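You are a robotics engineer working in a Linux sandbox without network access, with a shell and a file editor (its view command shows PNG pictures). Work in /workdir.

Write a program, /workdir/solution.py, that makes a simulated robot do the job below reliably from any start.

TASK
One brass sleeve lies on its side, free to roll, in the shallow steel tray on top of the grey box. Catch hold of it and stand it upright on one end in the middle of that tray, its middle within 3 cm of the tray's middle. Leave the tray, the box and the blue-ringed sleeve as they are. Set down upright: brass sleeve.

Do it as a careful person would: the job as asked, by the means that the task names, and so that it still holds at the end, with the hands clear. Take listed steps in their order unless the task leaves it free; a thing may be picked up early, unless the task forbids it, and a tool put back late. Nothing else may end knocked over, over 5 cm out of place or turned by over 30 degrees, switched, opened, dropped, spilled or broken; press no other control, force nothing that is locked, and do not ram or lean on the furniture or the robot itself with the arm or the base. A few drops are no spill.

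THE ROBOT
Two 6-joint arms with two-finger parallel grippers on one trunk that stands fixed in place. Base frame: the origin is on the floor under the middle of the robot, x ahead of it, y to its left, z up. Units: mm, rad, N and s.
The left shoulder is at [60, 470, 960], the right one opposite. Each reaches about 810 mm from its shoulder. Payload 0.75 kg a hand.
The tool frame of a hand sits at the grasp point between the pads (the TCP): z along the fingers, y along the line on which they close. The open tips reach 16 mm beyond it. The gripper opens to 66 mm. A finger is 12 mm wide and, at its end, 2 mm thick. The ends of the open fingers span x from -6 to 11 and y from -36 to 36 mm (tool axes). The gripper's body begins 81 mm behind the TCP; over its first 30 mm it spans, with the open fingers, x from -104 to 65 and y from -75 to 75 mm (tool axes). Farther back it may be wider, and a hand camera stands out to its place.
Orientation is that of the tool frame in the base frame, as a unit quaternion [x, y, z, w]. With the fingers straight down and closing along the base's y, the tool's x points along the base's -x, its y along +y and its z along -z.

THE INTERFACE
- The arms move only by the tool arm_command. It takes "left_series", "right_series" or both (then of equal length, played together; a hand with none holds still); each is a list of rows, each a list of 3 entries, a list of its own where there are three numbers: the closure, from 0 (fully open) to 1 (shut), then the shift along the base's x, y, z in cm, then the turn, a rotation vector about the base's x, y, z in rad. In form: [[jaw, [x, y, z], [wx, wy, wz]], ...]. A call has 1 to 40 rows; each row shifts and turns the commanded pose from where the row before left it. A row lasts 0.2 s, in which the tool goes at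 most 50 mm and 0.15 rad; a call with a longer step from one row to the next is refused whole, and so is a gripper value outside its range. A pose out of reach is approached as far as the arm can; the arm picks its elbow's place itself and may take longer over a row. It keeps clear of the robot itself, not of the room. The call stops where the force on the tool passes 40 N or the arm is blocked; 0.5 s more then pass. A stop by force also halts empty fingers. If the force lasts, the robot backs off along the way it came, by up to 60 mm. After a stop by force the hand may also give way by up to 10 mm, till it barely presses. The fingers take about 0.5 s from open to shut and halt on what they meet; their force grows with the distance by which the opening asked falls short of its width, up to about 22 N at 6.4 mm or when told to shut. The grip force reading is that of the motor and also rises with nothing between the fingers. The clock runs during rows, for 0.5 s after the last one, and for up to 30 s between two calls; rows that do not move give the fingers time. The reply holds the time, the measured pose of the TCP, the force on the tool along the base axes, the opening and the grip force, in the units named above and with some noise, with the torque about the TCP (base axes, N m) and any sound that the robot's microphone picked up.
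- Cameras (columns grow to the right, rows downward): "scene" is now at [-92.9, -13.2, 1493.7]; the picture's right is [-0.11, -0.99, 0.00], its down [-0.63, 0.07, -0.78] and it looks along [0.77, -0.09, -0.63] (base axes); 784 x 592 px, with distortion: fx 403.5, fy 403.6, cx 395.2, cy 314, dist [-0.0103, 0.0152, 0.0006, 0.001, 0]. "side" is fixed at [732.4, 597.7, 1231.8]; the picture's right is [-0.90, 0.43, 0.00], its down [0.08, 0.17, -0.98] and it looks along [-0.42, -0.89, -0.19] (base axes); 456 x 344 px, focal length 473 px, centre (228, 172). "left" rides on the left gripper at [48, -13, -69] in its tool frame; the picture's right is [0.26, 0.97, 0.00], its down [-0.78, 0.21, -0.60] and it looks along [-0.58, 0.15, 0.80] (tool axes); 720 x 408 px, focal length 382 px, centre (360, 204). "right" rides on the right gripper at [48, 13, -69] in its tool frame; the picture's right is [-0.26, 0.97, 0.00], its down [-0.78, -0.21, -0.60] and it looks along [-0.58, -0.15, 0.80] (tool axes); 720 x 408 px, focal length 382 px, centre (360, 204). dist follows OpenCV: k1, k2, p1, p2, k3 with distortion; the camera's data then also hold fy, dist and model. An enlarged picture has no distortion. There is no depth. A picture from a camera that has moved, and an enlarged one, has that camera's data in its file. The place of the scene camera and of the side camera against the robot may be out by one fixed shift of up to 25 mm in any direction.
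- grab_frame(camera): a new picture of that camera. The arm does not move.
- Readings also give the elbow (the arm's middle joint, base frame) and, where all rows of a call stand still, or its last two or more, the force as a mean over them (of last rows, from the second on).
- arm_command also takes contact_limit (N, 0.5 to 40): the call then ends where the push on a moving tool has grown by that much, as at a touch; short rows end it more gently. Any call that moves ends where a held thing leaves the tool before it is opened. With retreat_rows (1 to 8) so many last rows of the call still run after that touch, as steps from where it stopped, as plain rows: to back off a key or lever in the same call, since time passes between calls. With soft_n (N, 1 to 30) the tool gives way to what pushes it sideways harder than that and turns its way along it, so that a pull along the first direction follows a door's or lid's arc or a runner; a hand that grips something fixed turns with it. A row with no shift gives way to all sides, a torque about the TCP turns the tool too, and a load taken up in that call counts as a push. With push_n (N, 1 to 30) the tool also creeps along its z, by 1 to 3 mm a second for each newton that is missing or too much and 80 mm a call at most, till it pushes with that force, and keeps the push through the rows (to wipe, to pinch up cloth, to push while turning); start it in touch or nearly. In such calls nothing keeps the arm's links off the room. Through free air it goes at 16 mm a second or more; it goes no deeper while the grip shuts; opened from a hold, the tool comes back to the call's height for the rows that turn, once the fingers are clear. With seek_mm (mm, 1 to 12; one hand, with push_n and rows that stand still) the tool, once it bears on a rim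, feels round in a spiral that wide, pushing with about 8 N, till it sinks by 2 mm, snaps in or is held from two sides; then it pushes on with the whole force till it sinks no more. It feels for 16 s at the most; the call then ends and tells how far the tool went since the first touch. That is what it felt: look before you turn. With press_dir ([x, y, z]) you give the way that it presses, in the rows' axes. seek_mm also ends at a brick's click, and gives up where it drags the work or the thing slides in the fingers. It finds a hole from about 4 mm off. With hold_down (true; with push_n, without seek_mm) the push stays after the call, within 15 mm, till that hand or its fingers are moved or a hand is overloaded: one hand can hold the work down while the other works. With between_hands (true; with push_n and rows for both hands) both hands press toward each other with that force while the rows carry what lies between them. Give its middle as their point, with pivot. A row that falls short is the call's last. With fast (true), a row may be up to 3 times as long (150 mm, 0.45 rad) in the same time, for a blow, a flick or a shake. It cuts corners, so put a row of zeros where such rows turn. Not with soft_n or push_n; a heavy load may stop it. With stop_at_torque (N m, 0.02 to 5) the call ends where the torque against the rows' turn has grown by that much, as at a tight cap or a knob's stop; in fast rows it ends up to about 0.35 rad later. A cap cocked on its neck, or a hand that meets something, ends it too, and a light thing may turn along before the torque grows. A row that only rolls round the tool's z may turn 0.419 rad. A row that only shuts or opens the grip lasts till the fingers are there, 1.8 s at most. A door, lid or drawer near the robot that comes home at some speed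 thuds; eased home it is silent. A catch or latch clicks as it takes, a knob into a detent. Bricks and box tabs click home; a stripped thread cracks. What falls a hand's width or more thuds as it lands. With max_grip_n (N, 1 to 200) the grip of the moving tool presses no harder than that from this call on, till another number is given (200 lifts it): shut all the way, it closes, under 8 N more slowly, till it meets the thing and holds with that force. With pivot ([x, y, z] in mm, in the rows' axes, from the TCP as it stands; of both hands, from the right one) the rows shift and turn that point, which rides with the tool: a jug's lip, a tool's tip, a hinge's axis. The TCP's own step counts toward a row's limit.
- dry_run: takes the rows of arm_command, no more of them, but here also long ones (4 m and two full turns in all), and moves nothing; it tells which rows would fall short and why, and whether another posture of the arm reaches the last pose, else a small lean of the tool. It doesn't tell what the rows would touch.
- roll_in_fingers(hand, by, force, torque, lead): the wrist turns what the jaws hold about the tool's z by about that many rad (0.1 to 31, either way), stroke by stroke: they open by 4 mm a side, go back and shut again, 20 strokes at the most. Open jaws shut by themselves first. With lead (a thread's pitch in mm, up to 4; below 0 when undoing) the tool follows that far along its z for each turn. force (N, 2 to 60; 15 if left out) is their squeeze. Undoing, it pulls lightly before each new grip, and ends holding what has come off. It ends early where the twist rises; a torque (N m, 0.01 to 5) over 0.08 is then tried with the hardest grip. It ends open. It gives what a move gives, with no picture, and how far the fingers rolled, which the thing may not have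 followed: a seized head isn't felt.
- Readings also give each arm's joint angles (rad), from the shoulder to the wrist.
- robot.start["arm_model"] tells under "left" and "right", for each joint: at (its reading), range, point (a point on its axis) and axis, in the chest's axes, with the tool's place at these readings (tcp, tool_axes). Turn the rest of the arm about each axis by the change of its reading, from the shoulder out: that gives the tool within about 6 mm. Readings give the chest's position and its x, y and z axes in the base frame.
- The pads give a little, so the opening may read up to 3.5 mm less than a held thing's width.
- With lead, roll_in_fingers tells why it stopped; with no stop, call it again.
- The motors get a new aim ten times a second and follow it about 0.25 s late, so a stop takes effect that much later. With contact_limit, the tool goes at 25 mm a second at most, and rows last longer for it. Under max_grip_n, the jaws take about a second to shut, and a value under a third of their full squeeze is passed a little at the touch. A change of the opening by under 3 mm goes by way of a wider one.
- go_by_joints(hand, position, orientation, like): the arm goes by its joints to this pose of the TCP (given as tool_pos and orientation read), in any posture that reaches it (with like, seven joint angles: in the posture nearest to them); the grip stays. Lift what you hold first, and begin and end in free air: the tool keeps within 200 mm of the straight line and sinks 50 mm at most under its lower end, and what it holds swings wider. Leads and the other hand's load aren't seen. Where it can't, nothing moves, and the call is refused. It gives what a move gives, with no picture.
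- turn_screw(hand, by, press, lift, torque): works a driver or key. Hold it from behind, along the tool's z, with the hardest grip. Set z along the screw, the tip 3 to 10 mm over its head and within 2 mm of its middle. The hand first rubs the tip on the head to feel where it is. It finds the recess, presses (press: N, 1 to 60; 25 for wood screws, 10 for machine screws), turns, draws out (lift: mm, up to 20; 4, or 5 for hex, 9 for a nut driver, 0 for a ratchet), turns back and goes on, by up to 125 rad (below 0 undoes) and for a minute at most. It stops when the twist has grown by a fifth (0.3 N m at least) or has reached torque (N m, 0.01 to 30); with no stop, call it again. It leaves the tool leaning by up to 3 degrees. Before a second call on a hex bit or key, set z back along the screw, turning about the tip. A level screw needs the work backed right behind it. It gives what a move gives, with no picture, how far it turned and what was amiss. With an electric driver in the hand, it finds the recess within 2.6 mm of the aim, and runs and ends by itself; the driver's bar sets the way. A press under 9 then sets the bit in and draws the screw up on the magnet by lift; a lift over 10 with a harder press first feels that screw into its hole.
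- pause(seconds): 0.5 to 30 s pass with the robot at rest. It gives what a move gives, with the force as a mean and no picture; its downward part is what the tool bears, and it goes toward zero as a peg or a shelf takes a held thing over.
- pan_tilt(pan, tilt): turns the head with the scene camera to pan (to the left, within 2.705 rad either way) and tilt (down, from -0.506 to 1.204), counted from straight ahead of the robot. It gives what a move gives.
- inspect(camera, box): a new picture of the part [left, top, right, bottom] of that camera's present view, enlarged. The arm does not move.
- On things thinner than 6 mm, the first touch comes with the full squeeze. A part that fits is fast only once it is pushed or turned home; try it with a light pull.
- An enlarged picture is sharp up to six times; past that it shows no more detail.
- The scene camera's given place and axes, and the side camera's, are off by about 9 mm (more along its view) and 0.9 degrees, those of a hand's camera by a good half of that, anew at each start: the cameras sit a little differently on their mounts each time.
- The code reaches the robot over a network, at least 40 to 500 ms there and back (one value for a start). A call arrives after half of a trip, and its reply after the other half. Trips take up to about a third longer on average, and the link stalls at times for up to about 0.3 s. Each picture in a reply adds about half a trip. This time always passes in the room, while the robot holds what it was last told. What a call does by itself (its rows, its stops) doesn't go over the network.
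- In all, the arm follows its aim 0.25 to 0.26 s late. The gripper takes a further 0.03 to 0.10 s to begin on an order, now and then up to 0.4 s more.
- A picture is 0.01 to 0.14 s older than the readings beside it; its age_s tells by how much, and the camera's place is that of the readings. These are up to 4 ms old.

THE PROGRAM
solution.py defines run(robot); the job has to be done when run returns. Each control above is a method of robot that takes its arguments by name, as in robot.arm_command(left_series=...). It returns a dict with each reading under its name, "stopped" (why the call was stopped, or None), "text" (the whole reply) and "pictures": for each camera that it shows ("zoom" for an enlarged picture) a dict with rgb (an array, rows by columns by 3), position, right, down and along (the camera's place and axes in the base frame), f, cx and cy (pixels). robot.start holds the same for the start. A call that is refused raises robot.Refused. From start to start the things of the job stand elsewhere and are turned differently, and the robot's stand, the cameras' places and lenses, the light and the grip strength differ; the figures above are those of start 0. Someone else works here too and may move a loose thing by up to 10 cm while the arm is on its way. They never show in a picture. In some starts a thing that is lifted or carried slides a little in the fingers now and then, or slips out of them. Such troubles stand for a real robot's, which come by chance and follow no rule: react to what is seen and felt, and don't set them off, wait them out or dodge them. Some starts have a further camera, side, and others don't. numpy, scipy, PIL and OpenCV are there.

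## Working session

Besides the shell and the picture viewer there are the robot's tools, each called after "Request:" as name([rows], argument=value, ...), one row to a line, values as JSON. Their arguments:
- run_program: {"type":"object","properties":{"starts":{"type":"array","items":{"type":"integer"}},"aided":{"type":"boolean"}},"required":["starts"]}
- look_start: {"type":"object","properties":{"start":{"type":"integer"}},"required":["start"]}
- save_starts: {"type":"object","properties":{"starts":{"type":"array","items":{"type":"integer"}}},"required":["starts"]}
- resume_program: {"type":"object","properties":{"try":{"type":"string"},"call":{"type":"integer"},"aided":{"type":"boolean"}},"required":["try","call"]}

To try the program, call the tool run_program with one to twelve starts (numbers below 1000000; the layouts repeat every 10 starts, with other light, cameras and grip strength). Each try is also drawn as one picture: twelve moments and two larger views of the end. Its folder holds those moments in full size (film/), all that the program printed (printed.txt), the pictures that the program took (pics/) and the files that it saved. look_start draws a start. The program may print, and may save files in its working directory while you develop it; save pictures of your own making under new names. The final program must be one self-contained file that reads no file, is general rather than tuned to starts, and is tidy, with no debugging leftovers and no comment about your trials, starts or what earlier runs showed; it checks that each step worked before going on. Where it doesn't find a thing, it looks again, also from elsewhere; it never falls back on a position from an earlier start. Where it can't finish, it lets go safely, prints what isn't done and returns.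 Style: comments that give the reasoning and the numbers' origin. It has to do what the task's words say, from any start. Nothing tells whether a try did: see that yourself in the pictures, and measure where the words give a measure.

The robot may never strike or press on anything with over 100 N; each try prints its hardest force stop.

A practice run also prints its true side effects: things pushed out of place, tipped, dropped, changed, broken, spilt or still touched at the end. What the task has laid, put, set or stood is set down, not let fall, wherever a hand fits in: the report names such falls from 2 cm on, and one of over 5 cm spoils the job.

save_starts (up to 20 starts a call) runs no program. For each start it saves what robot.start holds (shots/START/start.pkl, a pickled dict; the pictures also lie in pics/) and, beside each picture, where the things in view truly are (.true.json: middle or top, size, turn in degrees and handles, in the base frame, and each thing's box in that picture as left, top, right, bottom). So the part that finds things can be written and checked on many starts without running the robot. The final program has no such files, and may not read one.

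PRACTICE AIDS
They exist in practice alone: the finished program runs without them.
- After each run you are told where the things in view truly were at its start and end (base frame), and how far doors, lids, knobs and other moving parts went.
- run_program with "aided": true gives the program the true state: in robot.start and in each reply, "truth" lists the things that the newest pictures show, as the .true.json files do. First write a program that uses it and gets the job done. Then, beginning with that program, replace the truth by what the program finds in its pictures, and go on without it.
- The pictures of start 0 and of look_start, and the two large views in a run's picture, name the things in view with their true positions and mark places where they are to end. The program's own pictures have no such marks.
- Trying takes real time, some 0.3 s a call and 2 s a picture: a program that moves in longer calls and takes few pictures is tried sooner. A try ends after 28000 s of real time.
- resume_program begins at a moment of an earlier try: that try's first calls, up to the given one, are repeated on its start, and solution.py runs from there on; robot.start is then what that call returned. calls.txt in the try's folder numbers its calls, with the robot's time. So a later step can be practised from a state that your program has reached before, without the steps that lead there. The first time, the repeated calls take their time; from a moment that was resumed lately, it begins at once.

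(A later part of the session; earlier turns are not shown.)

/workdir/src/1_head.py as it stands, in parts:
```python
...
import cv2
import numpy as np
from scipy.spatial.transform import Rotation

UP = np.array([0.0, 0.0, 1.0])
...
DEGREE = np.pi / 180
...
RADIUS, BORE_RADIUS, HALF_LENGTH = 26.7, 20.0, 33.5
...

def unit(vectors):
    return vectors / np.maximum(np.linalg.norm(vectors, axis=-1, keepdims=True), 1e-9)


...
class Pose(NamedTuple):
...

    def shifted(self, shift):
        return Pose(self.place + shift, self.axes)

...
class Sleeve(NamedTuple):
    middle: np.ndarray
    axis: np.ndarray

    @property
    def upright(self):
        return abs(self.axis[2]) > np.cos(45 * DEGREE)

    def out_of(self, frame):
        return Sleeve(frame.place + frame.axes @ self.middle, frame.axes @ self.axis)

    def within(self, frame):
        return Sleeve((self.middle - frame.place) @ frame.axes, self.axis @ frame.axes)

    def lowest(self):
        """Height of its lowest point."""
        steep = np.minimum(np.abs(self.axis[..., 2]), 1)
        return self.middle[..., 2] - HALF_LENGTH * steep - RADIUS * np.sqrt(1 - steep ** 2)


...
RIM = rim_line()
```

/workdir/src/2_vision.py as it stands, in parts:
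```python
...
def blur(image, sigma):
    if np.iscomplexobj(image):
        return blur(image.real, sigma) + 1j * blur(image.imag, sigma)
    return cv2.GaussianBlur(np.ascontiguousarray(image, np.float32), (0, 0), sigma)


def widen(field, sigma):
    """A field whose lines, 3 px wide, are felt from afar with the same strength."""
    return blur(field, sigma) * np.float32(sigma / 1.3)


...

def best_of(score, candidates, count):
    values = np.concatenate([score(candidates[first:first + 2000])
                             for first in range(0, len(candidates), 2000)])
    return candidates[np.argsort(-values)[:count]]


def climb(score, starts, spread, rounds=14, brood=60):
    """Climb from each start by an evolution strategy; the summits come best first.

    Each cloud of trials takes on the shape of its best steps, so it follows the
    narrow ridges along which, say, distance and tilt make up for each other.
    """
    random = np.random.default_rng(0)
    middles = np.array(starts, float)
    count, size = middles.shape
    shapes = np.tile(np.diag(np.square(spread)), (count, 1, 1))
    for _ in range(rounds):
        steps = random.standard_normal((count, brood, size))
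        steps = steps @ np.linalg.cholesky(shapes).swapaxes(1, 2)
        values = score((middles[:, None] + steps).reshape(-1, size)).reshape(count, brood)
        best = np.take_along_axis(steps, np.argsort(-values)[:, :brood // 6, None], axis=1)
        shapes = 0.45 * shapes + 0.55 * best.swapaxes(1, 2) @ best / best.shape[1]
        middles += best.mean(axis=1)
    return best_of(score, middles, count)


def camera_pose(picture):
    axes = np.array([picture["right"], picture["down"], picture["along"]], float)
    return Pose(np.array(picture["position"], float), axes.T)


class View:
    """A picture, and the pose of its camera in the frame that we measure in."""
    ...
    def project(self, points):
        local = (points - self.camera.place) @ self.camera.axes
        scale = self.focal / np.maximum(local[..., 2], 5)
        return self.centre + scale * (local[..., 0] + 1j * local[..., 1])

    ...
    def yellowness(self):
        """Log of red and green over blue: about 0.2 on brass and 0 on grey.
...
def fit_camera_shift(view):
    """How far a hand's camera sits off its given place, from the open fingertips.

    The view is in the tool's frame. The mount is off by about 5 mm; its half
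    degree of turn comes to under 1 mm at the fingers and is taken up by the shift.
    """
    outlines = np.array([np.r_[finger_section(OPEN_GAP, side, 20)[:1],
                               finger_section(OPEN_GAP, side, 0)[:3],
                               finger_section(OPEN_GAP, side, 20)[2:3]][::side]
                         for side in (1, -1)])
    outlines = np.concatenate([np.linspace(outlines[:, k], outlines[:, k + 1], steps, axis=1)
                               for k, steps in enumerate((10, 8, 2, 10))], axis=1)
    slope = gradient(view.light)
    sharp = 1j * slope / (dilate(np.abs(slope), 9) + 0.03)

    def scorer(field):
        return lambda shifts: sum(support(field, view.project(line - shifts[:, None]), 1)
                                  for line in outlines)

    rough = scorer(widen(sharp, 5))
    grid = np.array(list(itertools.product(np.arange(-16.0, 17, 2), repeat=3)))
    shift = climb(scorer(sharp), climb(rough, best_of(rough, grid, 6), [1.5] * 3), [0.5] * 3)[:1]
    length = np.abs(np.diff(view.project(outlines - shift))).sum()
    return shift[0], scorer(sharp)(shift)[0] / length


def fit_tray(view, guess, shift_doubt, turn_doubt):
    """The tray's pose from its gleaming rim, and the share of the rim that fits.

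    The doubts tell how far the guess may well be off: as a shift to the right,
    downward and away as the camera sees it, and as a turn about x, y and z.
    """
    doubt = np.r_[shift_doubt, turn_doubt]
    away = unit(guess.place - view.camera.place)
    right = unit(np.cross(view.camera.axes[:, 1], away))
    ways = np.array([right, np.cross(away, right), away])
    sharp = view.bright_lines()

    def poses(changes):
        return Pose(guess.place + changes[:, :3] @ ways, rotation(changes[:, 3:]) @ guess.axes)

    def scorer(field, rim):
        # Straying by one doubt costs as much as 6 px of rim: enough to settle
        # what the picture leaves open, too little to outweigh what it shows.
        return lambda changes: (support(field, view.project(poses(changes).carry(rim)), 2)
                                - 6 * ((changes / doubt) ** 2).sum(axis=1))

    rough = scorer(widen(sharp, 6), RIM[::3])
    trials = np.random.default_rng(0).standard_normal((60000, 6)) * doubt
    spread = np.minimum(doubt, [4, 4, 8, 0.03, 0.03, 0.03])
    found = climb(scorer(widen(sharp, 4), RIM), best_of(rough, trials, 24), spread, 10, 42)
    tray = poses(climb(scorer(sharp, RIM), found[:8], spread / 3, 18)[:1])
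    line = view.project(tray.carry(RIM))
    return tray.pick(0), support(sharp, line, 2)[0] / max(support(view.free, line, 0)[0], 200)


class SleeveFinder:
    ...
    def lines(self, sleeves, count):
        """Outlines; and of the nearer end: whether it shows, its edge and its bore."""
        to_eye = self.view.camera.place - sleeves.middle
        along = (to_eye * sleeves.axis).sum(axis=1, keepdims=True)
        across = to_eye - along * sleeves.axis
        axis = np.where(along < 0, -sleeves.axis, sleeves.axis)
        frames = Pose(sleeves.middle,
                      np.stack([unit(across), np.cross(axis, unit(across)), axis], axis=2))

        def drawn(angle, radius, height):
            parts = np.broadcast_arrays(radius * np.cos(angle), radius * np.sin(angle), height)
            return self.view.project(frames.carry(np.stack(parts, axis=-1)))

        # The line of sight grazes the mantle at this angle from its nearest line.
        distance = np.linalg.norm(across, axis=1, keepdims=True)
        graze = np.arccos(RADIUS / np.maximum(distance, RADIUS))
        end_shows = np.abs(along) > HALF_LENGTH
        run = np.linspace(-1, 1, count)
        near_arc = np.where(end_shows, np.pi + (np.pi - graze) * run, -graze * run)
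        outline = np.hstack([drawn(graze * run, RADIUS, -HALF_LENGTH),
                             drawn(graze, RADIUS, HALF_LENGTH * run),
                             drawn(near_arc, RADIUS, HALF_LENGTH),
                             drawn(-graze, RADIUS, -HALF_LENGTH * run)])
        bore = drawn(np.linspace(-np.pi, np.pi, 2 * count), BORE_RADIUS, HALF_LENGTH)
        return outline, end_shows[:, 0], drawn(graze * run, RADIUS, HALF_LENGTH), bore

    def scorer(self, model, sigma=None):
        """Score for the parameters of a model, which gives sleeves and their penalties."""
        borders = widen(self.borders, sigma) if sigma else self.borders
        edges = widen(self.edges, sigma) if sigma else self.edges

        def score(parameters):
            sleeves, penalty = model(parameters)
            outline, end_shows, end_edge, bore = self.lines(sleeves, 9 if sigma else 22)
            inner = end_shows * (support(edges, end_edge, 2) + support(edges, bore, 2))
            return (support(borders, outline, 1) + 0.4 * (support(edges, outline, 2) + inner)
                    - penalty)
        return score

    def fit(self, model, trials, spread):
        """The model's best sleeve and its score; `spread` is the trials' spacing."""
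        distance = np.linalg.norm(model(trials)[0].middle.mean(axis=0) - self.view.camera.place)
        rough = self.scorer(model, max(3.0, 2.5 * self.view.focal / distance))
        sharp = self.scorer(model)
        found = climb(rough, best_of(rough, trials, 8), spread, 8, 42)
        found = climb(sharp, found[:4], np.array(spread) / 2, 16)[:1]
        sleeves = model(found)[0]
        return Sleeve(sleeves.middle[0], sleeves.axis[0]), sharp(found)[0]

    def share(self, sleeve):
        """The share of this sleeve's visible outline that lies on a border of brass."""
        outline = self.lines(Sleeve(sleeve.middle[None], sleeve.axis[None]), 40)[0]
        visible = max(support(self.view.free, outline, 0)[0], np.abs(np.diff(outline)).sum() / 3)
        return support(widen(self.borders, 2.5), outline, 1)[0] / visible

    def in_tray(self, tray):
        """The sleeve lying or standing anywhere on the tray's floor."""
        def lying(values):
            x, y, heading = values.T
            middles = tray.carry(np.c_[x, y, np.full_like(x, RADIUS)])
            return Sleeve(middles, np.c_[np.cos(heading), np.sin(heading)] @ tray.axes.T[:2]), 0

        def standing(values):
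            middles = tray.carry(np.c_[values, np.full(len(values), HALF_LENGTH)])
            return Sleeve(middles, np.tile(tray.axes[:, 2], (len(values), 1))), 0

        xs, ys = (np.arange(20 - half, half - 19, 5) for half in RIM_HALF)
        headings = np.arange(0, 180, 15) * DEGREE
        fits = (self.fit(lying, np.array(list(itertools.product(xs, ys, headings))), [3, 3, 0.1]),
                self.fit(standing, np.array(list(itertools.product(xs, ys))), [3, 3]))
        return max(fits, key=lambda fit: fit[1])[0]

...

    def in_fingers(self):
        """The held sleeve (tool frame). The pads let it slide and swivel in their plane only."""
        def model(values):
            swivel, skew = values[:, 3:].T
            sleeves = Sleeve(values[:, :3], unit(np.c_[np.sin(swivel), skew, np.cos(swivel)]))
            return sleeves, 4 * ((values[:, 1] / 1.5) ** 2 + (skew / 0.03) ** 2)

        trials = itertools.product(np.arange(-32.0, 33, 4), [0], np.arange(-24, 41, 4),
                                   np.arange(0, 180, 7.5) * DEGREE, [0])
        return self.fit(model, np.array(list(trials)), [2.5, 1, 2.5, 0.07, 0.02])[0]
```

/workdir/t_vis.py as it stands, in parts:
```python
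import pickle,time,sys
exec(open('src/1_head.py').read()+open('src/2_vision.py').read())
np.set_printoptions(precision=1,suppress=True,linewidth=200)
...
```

View /workdir/pics/m12.png

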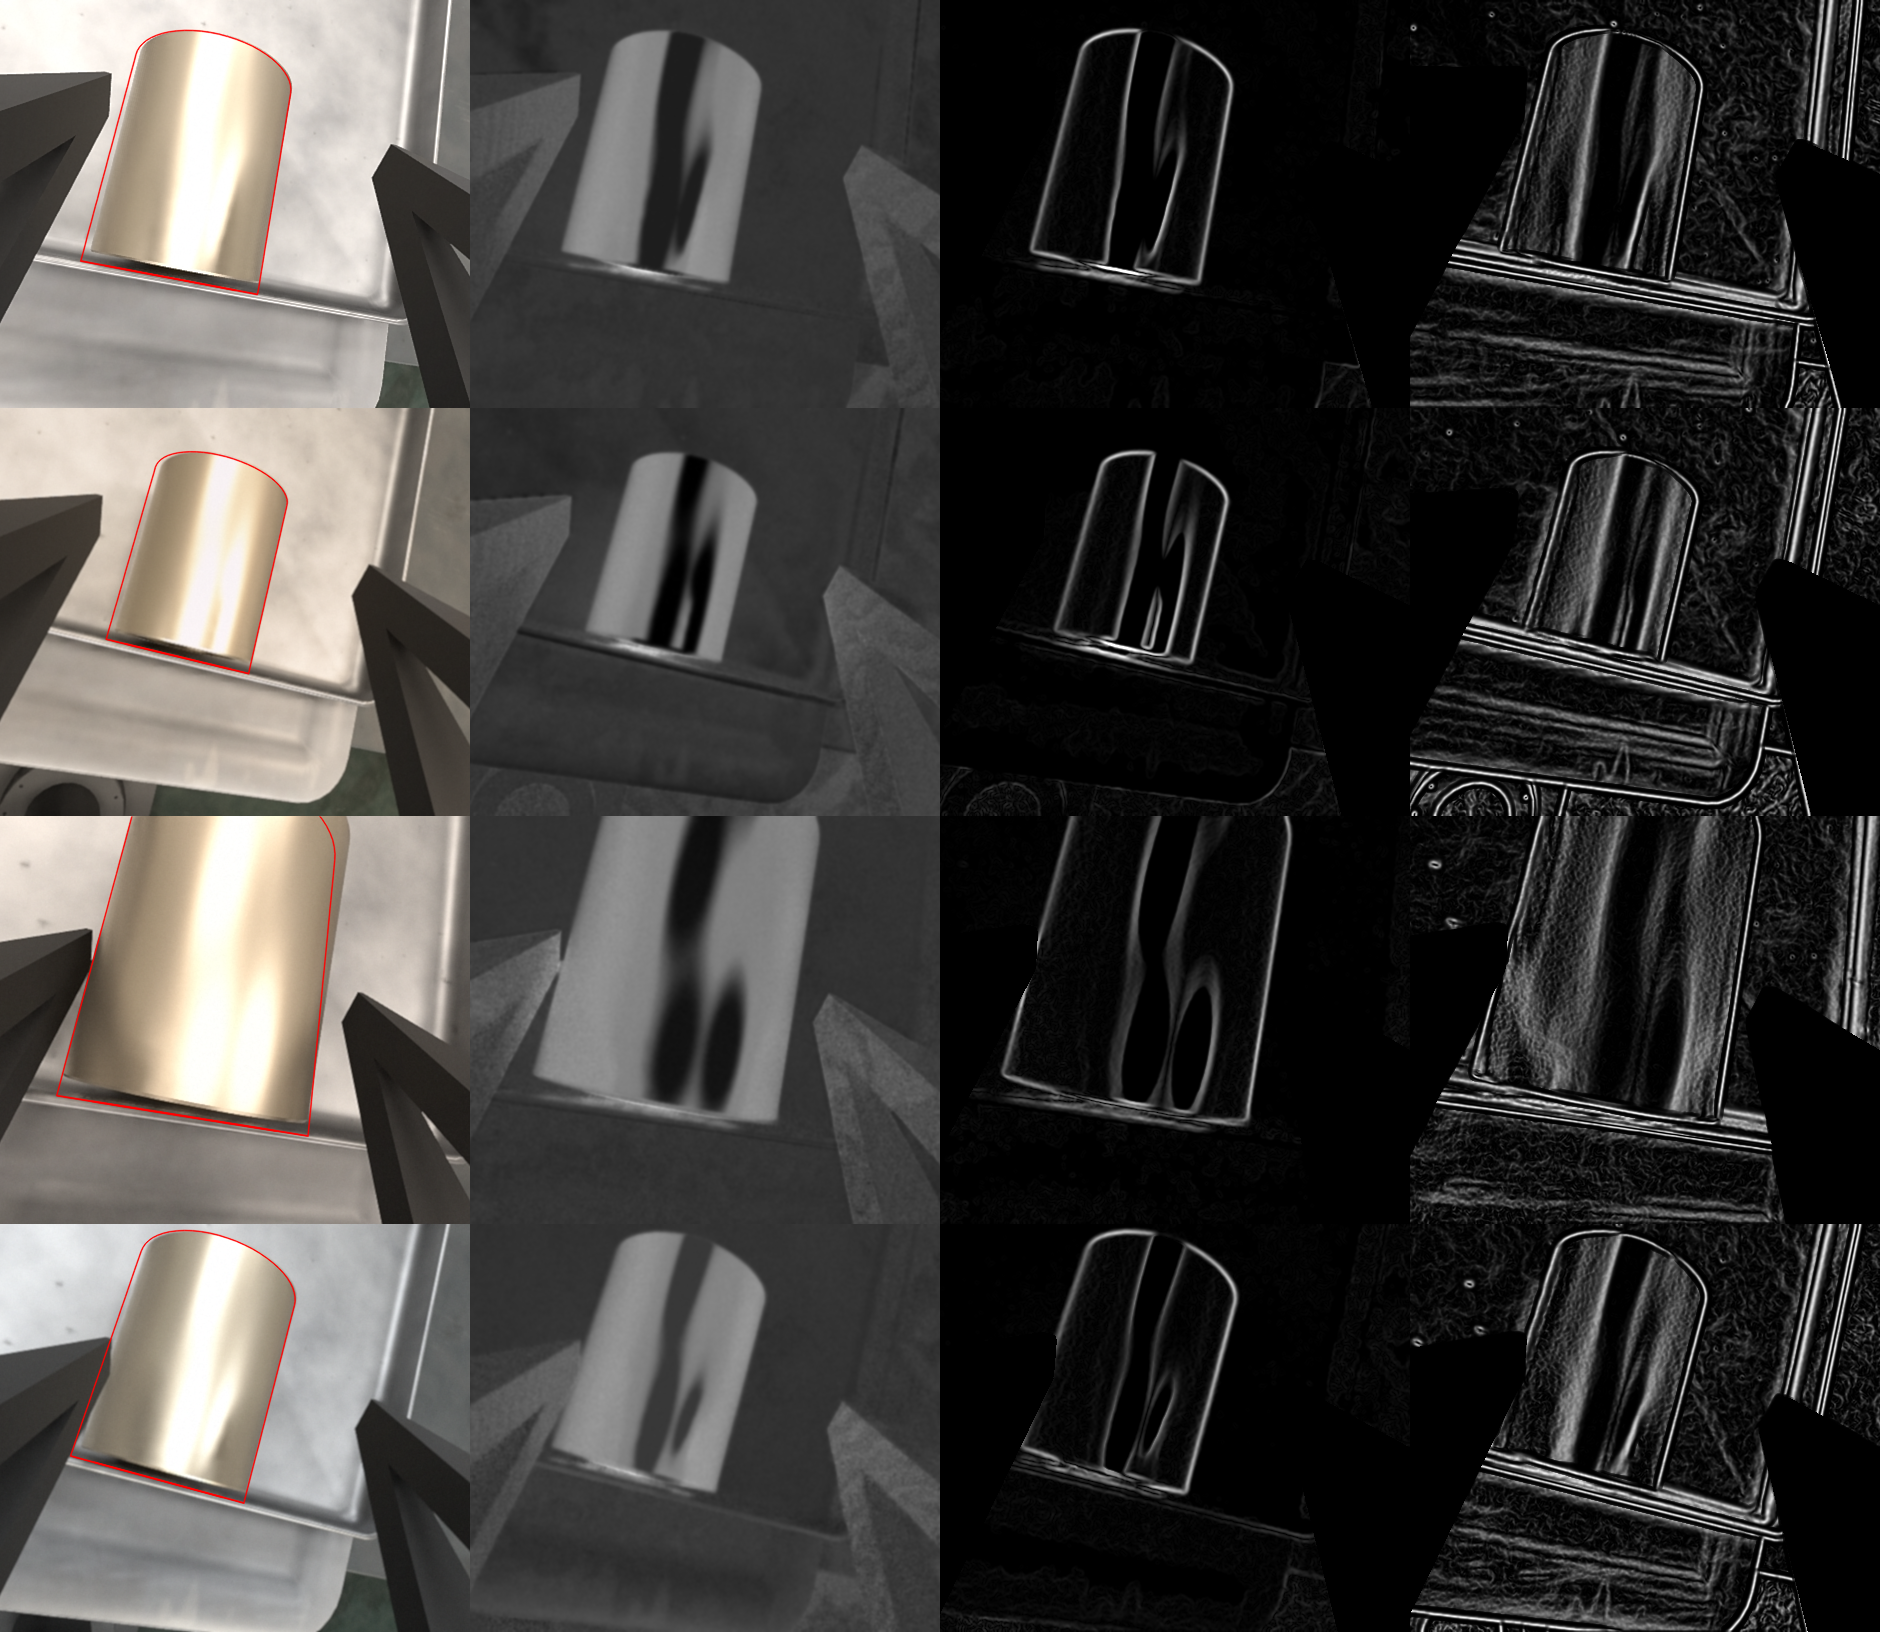

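```bash
cd /workdir && python - <<'EOF'
s=open('src/2_vision.py').read()
s=s.replace('''"""Outlines; and of the nearer end: whether it shows, its edge and its bore."""''','''"""Outlines; and of the nearer end: how well it shows, its edge and its bore."""''')
s=s.replace('''        end_shows = np.abs(along) > HALF_LENGTH
''','''        end_slope = (np.abs(along) - HALF_LENGTH) / np.maximum(distance, 1)
''')
s=s.replace("np.where(end_shows, np.pi","np.where(end_slope > 0, np.pi")
s=s.replace('''        return outline, end_shows[:, 0], drawn''','''        # Seen nearly edge-on, the end's lines fall together and must not count thrice.
        end_shows = np.clip((end_slope[:, 0] - 0.15) / 0.3, 0, 1)
        return outline, end_shows, drawn''')
open('src/2_vision.py','w').write(s)
EOF
python t_near2.py
```

```text
0 pre best 466 share 0.58 [-5.3 -3.3 -6.1] {'old': [0.1, 0.0, 2.1], 'mid': [0.0, 0.0, 0.0], 'mid+': [0.0, 0.0, 0.0], 'big': [0.0, 0.0, 0.0]}
0 pre2 best 472 share 0.50 [-4.7 -2.1 -5.8] {'old': [0.0, 0.0, 0.1], 'mid': [1.7, 1.7, 1.7], 'mid+': [1.7, 0.8, 0.1], 'big': [0.0, 0.0, 0.0]}
0 down best 737 share 0.61 [-3.5  1.  -5. ] {'old': [0.0, 0.0, 0.0], 'mid': [0.0, 0.0, 0.0], 'mid+': [0.0, 0.0, 0.0], 'big': [0.0, 0.0, 0.0]}
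1 pre best 483 share 0.65 [-0.9  3.  -3.4] {'old': [0.0, 0.0, 0.0], 'mid': [0.0, 0.0, 0.1], 'mid+': [0.0, 0.0, 0.0], 'big': [0.0, 0.0, 0.0]}
1 pre2 best 497 share 0.56 [-0.8  2.8 -3.1] {'old': [0.0, 0.0, 0.1], 'mid': [0.0, 0.0, 0.0], 'mid+': [0.0, 0.0, 0.0], 'big': [0.0, 0.0, 0.0]}
1 down best 688 share 0.61 [-0.5  2.6 -2.1] {'old': [0.0, 0.0, 0.0], 'mid': [0.0, 0.0, 0.0], 'mid+': [0.0, 0.0, 0.0], 'big': [0.0, 0.0, 0.0]}
2 pre best 376 share 0.52 [-7.8 -5.4  1.6] {'old': [0.0, 0.1, 0.1], 'mid': [0.0, 0.0, 0.1], 'mid+': [0.0, 0.0, 0.1], 'big': [0.0, 0.0, 0.1]}
2 pre2 best 500 share 0.55 [-6.8 -6.4 -0.3] {'old': [0.0, 0.0, 0.0], 'mid': [0.0, 0.0, 0.0], 'mid+': [0.0, 0.0, 0.0], 'big': [0.0, 0.0, 0.0]}
2 down best 537 share 0.54 [-7.5 -6.7 -1.3] {'old': [0.0, 0.0, 0.0], 'mid': [0.0, 0.0, 0.0], 'mid+': [0.0, 0.0, 0.0], 'big': [0.0, 0.0, 0.0]}
3 pre best 418 share 0.66 [ -6.8  -1.8 -11.9] {'old': [0.1, 0.0, 0.0], 'mid': [0.0, 0.0, 0.0], 'mid+': [0.0, 0.0, 0.0], 'big': [0.0, 0.0, 0.0]}
3 pre2 best 436 share 0.65 [ -5.2  -3.3 -11.3] {'old': [0.0, 0.0, 0.0], 'mid': [0.1, 0.0, 0.0], 'mid+': [0.1, 0.1, 0.0], 'big': [0.1, 0.0, 0.0]}
3 down best 529 share 0.64 [-1.9 -8.4 -9.8] {'old': [0.0, 0.0, 0.0], 'mid': [0.0, 0.0, 0.0], 'mid+': [0.0, 0.0, 0.0], 'big': [0.0, 0.0, 0.0]}
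4 pre best 455 share 0.60 [-0.4  5.3 -6.2] {'old': [0.0, 0.2, 0.0], 'mid': [0.0, 0.0, 0.0], 'mid+': [0.0, 0.0, 0.0], 'big': [0.0, 0.0, 0.0]}
4 pre2 best 467 share 0.54 [ 0.   4.7 -5.7] {'old': [0.0, 0.0, 0.0], 'mid': [0.0, 0.0, 0.0], 'mid+': [0.0, 0.0, 0.0], 'big': [0.0, 0.0, 0.0]}
4 down best 498 share 0.48 [-0.8  4.5 -4.8] {'old': [0.0, 0.0, 0.0], 'mid': [0.0, 0.0, 0.0], 'mid+': [0.0, 0.0, 0.0], 'big': [0.0, 0.0, 0.0]}
5 pre best 405 share 0.58 [ 2.1  4.9 -3.3] {'old': [0.1, 0.0, 0.0], 'mid': [0.1, 0.1, 0.0], 'mid+': [0.1, 0.0, 0.0], 'big': [0.1, 0.0, 0.0]}
5 pre2 best 433 share 0.53 [ 1.3  3.8 -3.3] {'old': [0.0, 0.0, 0.0], 'mid': [0.0, 0.0, 0.0], 'mid+': [0.0, 0.0, 0.0], 'big': [0.0, 0.0, 0.0]}
5 down best 449 share 0.42 [-1.1  3.5 -2.2] {'old': [0.0, 0.0, 0.1], 'mid': [0.0, 0.0, 0.0], 'mid+': [0.0, 0.0, 0.0], 'big': [0.0, 0.0, 0.0]}
6 pre best 429 share 0.61 [ 4.1  2.  -2.1] {'old': [0.0, 0.0, 0.0], 'mid': [0.0, 0.0, 0.0], 'mid+': [0.0, 0.0, 0.0], 'big': [0.0, 0.0, 0.1]}
6 pre2 best 447 share 0.54 [ 2.9  1.2 -1.8] {'old': [0.0, 3.7, 0.0], 'mid': [0.1, 0.0, 0.0], 'mid+': [0.0, 0.0, 0.0], 'big': [0.1, 0.0, 0.1]}
6 down best 564 share 0.57 [ 1.5 -2.1 -2.2] {'old': [0.0, 0.0, 0.0], 'mid': [0.0, 0.0, 0.0], 'mid+': [0.0, 0.0, 0.0], 'big': [0.0, 0.0, 0.0]}
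7 pre best 416 share 0.57 [7.5 3.7 1.3] {'old': [0.1, 0.0, 0.1], 'mid': [0.0, 0.0, 0.1], 'mid+': [0.0, 0.0, 0.0], 'big': [0.0, 0.0, 0.0]}
7 pre2 best 453 share 0.52 [5.4 2.  0.8] {'old': [0.0, 0.0, 0.0], 'mid': [0.0, 0.0, 0.0], 'mid+': [0.0, 0.0, 0.0], 'big': [0.0, 0.0, 0.0]}
7 down best 580 share 0.60 [ 3.  -2.5  0.2] {'old': [0.0, 0.0, 0.0], 'mid': [0.0, 0.0, 0.0], 'mid+': [0.0, 0.0, 0.0], 'big': [0.0, 0.0, 0.0]}
{'old': (np.float64(0.11), np.float64(3.7), 0.17), 'mid': (np.float64(0.09), np.float64(1.7), 0.18), 'mid+': (np.float64(0.06), np.float64(1.7), 0.19), 'big': (np.float64(0.02), np.float64(0.1), 0.24)}
```

```bash
cd /workdir && cp -r src src_old && python - <<'EOF'
s=open('src/1_head.py').read()
s=s.replace("import numpy as np\nfrom scipy","import numpy as np\nfrom scipy.optimize import least_squares\nfrom scipy")
s=s.replace('''    def shifted(self, shift):''','''    def outward(self, thing):
        """A pose or sleeve that is given in this frame, as seen from outside."""
        return type(thing)(self.place + self.axes @ thing[0], self.axes @ thing[1])

    def inward(self, thing):
        """A pose or sleeve as seen from this frame."""
        return type(thing)(self.axes.T @ (thing[0] - self.place), self.axes.T @ thing[1])

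    def shifted(self, shift):''')
a=s.index("    def out_of(self");b=s.index("    def lowest(self")
s=s[:a]+s[b:]
s=s.replace('''        steep = np.minimum(np.abs(self.axis[..., 2]), 1)
        return self.middle[..., 2] - HALF_LENGTH * steep - RADIUS * np.sqrt(1 - steep ** 2)''','''        return self.middle[2] - HALF_LENGTH * np.cos(self.tilt) - RADIUS * np.sin(self.tilt)''')
s=s.replace('''    @property
    def upright(self):
        return abs(self.axis[2]) > np.cos(45 * DEGREE)

    def lowest(self):''','''    @property
    def tilt(self):
        return np.arccos(min(abs(self.axis[2]), 1))

    @property
    def upright(self):
        return self.tilt < 45 * DEGREE

    @property
    def bottom(self):''')
s=s.replace('''def unit(vectors):''','''def length(vector):
    return float(np.linalg.norm(vector))


def unit(vectors):''')
open('src/1_head.py','w').write(s)

s=open('src/2_vision.py').read()
a=s.index("def climb(");b=s.index("def camera_pose(")
s=s[:a]+'''def climb(score, starts, spread):
    """Climb from each start to its summit by an evolution strategy.

    Each cloud of trials takes on the shape of its best steps, so it follows the
    narrow ridges along which, say, distance and tilt make up for each other.
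    """
    rounds, brood, parents = 15, 108, 18
    random = np.random.default_rng(0)
    middles = np.array(starts, float)
    count, size = middles.shape
    shapes = np.tile(np.diag(np.square(spread)), (count, 1, 1))
    for _ in range(rounds):
        steps = random.standard_normal((count, brood, size))
        steps = steps @ np.linalg.cholesky(shapes).swapaxes(1, 2)
        values = score((middles[:, None] + steps).reshape(-1, size)).reshape(count, brood)
        best = np.take_along_axis(steps, np.argsort(-values)[:, :parents, None], axis=1)
        shapes = 0.5 * shapes + 0.55 * best.swapaxes(1, 2) @ best / parents
        middles += best.mean(axis=1)
    return middles


def refine(scores, trials, spread, keep):
    """The best parameters (as one row), found under ever sharper scores.

    `spread` is about the trials' spacing; the best `keep` of them are followed up.
    """
    for score in scores:
        trials = climb(score, best_of(score, trials, keep), spread)
        spread, keep = 0.6 * np.array(spread), max(keep // 2, 2)
    return best_of(scores[-1], trials, 1)


'''+s[b:]
s=s.replace('''    """A field whose lines, 3 px wide, are felt from afar with the same strength."""
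    return blur(field, sigma) * np.float32(sigma / 1.3)''','''    """A field whose lines, 3 px wide, are felt from afar with the same strength."""
    return blur(field, sigma) * np.float32(sigma / 1.3) if sigma else field''')
s=s.replace('''    rough = scorer(widen(sharp, 5))
    grid = np.array(list(itertools.product(np.arange(-16.0, 17, 2), repeat=3)))
    shift = climb(scorer(sharp), climb(rough, best_of(rough, grid, 6), [1.5] * 3), [0.5] * 3)[:1]
    length = np.abs(np.diff(view.project(outlines - shift))).sum()
    return shift[0], scorer(sharp)(shift)[0] / length
''','''    trials = grid(*[np.arange(-16, 17, 2)] * 3)
    shift = refine([scorer(widen(sharp, sigma)) for sigma in (5, 0)], trials, [1.2] * 3, 6)
    return shift[0], scorer(sharp)(shift)[0] / np.abs(np.diff(view.project(outlines - shift))).sum()
''')
s=s.replace('''def best_of(''','''def grid(*values):
    return np.array(list(itertools.product(*values)), float)


def best_of(''')
s=s.replace('''    rough = scorer(widen(sharp, 6), RIM[::3])
    trials''','''    scores = [scorer(widen(sharp, 6), RIM[::3]), scorer(widen(sharp, 3), RIM), scorer(sharp, RIM)]
    trials''')
s=s.replace('''    found = climb(scorer(widen(sharp, 4), RIM), best_of(rough, trials, 24), spread, 10, 42)
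    tray = poses(climb(scorer(sharp, RIM), found[:8], spread / 3, 18)[:1])
''','''    tray = poses(refine(scores, trials, spread, 24))
''')
s=s.replace('''    def scorer(self, model, sigma=None):''','''    def scorer(self, model, sigma):''')
s=s.replace('''        borders = widen(self.borders, sigma) if sigma else self.borders
        edges = widen(self.edges, sigma) if sigma else self.edges
''','''        borders, edges = widen(self.borders, sigma), widen(self.edges, sigma)
''')
s=s.replace("9 if sigma else 22","10 if sigma else 22")
a=s.index("        distance = np.linalg.norm(model(trials)");b=s.index("    def share(")
s=s[:a]+'''        distance = length(model(trials)[0].middle.mean(axis=0) - self.view.camera.place)
        coarse = max(3.0, 2.5 * self.view.focal / distance)
        scores = [self.scorer(model, sigma) for sigma in (coarse, coarse / 2.5, 0)]
        best = refine(scores, trials, spread, 8)
        sleeves = model(best)[0]
        return Sleeve(sleeves.middle[0], sleeves.axis[0]), scores[-1](best)[0]

'''+s[b:]
s=s.replace("np.array(list(itertools.product(xs, ys, headings)))","grid(xs, ys, headings)").replace("np.array(list(itertools.product(xs, ys)))","grid(xs, ys)")
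a=s.index("    def in_fingers(")
s=s[:a]+'''    def in_fingers(self, before):
        """The held sleeve (tool frame). The pads let it slide and swivel in their plane only."""
        def model(values):
            swivel, skew = values[:, 3:].T
            sleeves = Sleeve(values[:, :3], unit(np.c_[np.sin(swivel), skew, np.cos(swivel)]))
            slide = np.linalg.norm(sleeves.middle - before.middle, axis=1)
            return sleeves, slide + 4 * ((values[:, 1] / 1.5) ** 2 + (skew / 0.03) ** 2)

        trials = grid(np.arange(-32, 33, 4), [0], np.arange(-24, 41, 4),
                      np.arange(0, 180, 7.5) * DEGREE, [0])
        return self.fit(model, trials, [2.5, 1, 2.5, 0.07, 0.02])[0]


def brass_patches(view):
    """Rough places of the patches of brass in a wide view, the nearest first."""
    yellow = view.yellowness()
    # Yellow paint and warning signs reach far over 0.5; dark parts have no sure colour.
    brass = ((yellow > 0.11) & (yellow < 0.5) & (view.colour.mean(axis=2) > 35)).astype(np.uint8)
    # Drop specks, then bridge the highlight that runs along the mantle.
    brass = cv2.morphologyEx(brass, cv2.MORPH_OPEN, np.ones((3, 3), np.uint8))
    brass = cv2.morphologyEx(brass, cv2.MORPH_CLOSE, np.ones((11, 11), np.uint8))
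    patches = []
    for contour in cv2.findContours(brass, cv2.RETR_EXTERNAL, cv2.CHAIN_APPROX_SIMPLE)[0]:
        (column, row), sides, _ = cv2.minAreaRect(contour)
        ray = view.ray(column + 1j * row)
        # However it lies, the sleeve's narrowest width is its diameter.
        depth = 2 * RADIUS * view.focal / (min(sides) + 1)
        if depth < FARTHEST and max(sides) < 2 * min(sides):
            patches.append(view.camera.place + ray * depth / (ray @ view.camera.axes[:, 2]))
    return sorted(patches, key=lambda place: length(place - view.camera.place))
'''
open('src/2_vision.py','w').write(s)
EOF
cat > t_blob.py <<'EOF'
import pickle,glob,json
exec(open('src/1_head.py').read()+open('src/2_vision.py').read())
np.set_printoptions(precision=0,suppress=True,linewidth=200)
FARTHEST=1200
for d in sorted(glob.glob('shots/*'),key=lambda x:int(x.split('/')[1])):
    st=pickle.load(open(d+'/start.pkl','rb'));p=st['pictures']['scene'];v=View(p,camera_pose(p))
    T=json.load(open(glob.glob(d+'/pics/*scene*.true.json')[0]))
    T=T if isinstance(T,list) else [x for x in T.values() if isinstance(x,list)][0]
    c=np.array([t for t in T if t['name']=='brass sleeve'][0]['centre'])
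    P=brass_patches(v)
    print(d,len(P),[(k,round(length(x-v.camera.place)-length(c-v.camera.place))) for k,x in enumerate(P) if unit(x-v.camera.place)@unit(c-v.camera.place)>.998],*P[:5])
EOF
python t_blob.py
```

```text
shots/0 4 [(1, -8)] [ 497. -207. 1365.] [ 509.   22. 1015.] [ 760. -867.  948.] [1277.  653. 1445.]
shots/1 2 [(0, -16)] [ 407.  -14. 1004.] [ 626. -252. 1117.]
shots/2 2 [(0, 16)] [ 481.   -8. 1005.] [1362. -228. 1531.]
shots/3 1 [(0, 44)] [503. -26. 986.]
shots/4 2 [(0, 123)] [588.   2. 935.] [ 841. -297. 1054.]
shots/5 5 [(1, 53)] [ 553. -231. 1365.] [540.  22. 957.] [ 701. -786.  981.] [  625. -1046.  1473.] [  940. -1122.  1460.]
shots/6 5 [(1, 14)] [ 402. -176. 1364.] [469.  43. 991.] [ 660. -797.  991.] [931. 351. 853.] [1218.  803. 1051.]
shots/7 5 [(1, -15)] [ 454. -193. 1362.] [ 388.   68. 1004.] [ 618. -729.  985.] [ 856. -810. 1002.] [  836. -1031.  1465.]
shots/8 1 [(0, 49)] [548.  87. 973.]
shots/9 2 [(0, 68)] [568.   7. 968.] [1171. -143. 1521.]
shots/10 4 [(1, 72)] [ 505. -191. 1365.] [566.  40. 959.] [ 788. -831.  940.] [1253.  673. 1413.]
shots/11 1 [(0, -13)] [ 411.  -14. 1006.]
shots/12 3 [(1, 69)] [ 461. -180. 1364.] [518.  29. 968.] [ 942. -821.  897.]
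shots/13 4 [(1, 130)] [ 520. -206. 1366.] [558. -25. 919.] [1309. -194. 1506.] [ 1050. -1212.  1443.]
shots/14 3 [(1, 54)] [ 462. -191. 1373.] [535.  -9. 980.] [ 857. -771.  961.]
shots/15 3 [(0, 17)] [520.  28. 989.] [ 758. -841.  957.] [1293. -208. 1523.]
shots/16 3 [(0, 27)] [482.  53. 988.] [ 770. -122. 1518.] [ 982. -368. 1019.]
shots/17 1 [(0, 41)] [435.  65. 971.]
shots/18 3 [(0, 47)] [555. 118. 991.] [846. 373. 952.] [1296.  799. 1436.]
shots/19 5 [(1, 56)] [ 411. -564. 1469.] [559.   9. 975.] [ 722. -737.  987.] [1297. -205. 1513.] [  741. -1177.  1464.]
```

Request:
save_starts(starts=[20,21,22,23,24,25,26,27,28,29,30,31,32,33,34,35,36,37,38,39])

```text
shots/20: start.pkl, pics/000_scene.true.json, pics/000_right.true.json, pics/000_left.true.json, pics/000_side.true.json
shots/21: start.pkl, pics/000_scene.true.json, pics/000_right.true.json, pics/000_left.true.json, pics/000_side.true.json
shots/22: start.pkl, pics/000_scene.true.json, pics/000_right.true.json, pics/000_left.true.json, pics/000_side.true.json
shots/23: start.pkl, pics/000_scene.true.json, pics/000_right.true.json, pics/000_left.true.json, pics/000_side.true.json
shots/24: start.pkl, pics/000_scene.true.json, pics/000_right.true.json, pics/000_left.true.json, pics/000_side.true.json
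shots/25: start.pkl, pics/000_scene.true.json, pics/000_right.true.json, pics/000_left.true.json, pics/000_side.true.json
shots/26: start.pkl, pics/000_scene.true.json, pics/000_right.true.json, pics/000_left.true.json, pics/000_side.true.json
shots/27: start.pkl, pics/000_scene.true.json, pics/000_right.true.json, pics/000_left.true.json, pics/000_side.true.json
shots/28: start.pkl, pics/000_scene.true.json, pics/000_right.true.json, pics/000_left.true.json, pics/000_side.true.json
shots/29: start.pkl, pics/000_scene.true.json, pics/000_right.true.json, pics/000_left.true.json, pics/000_side.true.json
shots/30: start.pkl, pics/000_scene.true.json, pics/000_right.true.json, pics/000_left.true.json, pics/000_side.true.json
shots/31: start.pkl, pics/000_scene.true.json, pics/000_right.true.json, pics/000_left.true.json, pics/000_side.true.json
shots/32: start.pkl, pics/000_scene.true.json, pics/000_right.true.json, pics/000_left.true.json, pics/000_side.true.json
shots/33: start.pkl, pics/000_scene.true.json, pics/000_right.true.json, pics/000_left.true.json, pics/000_side.true.json
shots/34: start.pkl, pics/000_scene.true.json, pics/000_right.true.json, pics/000_left.true.json, pics/000_side.true.json
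shots/35: start.pkl, pics/000_scene.true.json, pics/000_right.true.json, pics/000_left.true.json, pics/000_side.true.json
shots/36: start.pkl, pics/000_scene.true.json, pics/000_right.true.json, pics/000_left.true.json, pics/000_side.true.json
shots/37: start.pkl, pics/000_scene.true.json, pics/000_right.true.json, pics/000_left.true.json, pics/000_side.true.json
shots/38: start.pkl, pics/000_scene.true.json, pics/000_right.true.json, pics/000_left.true.json, pics/000_side.true.json
shots/39: start.pkl, pics/000_scene.true.json, pics/000_right.true.json, pics/000_left.true.json, pics/000_side.true.json
```

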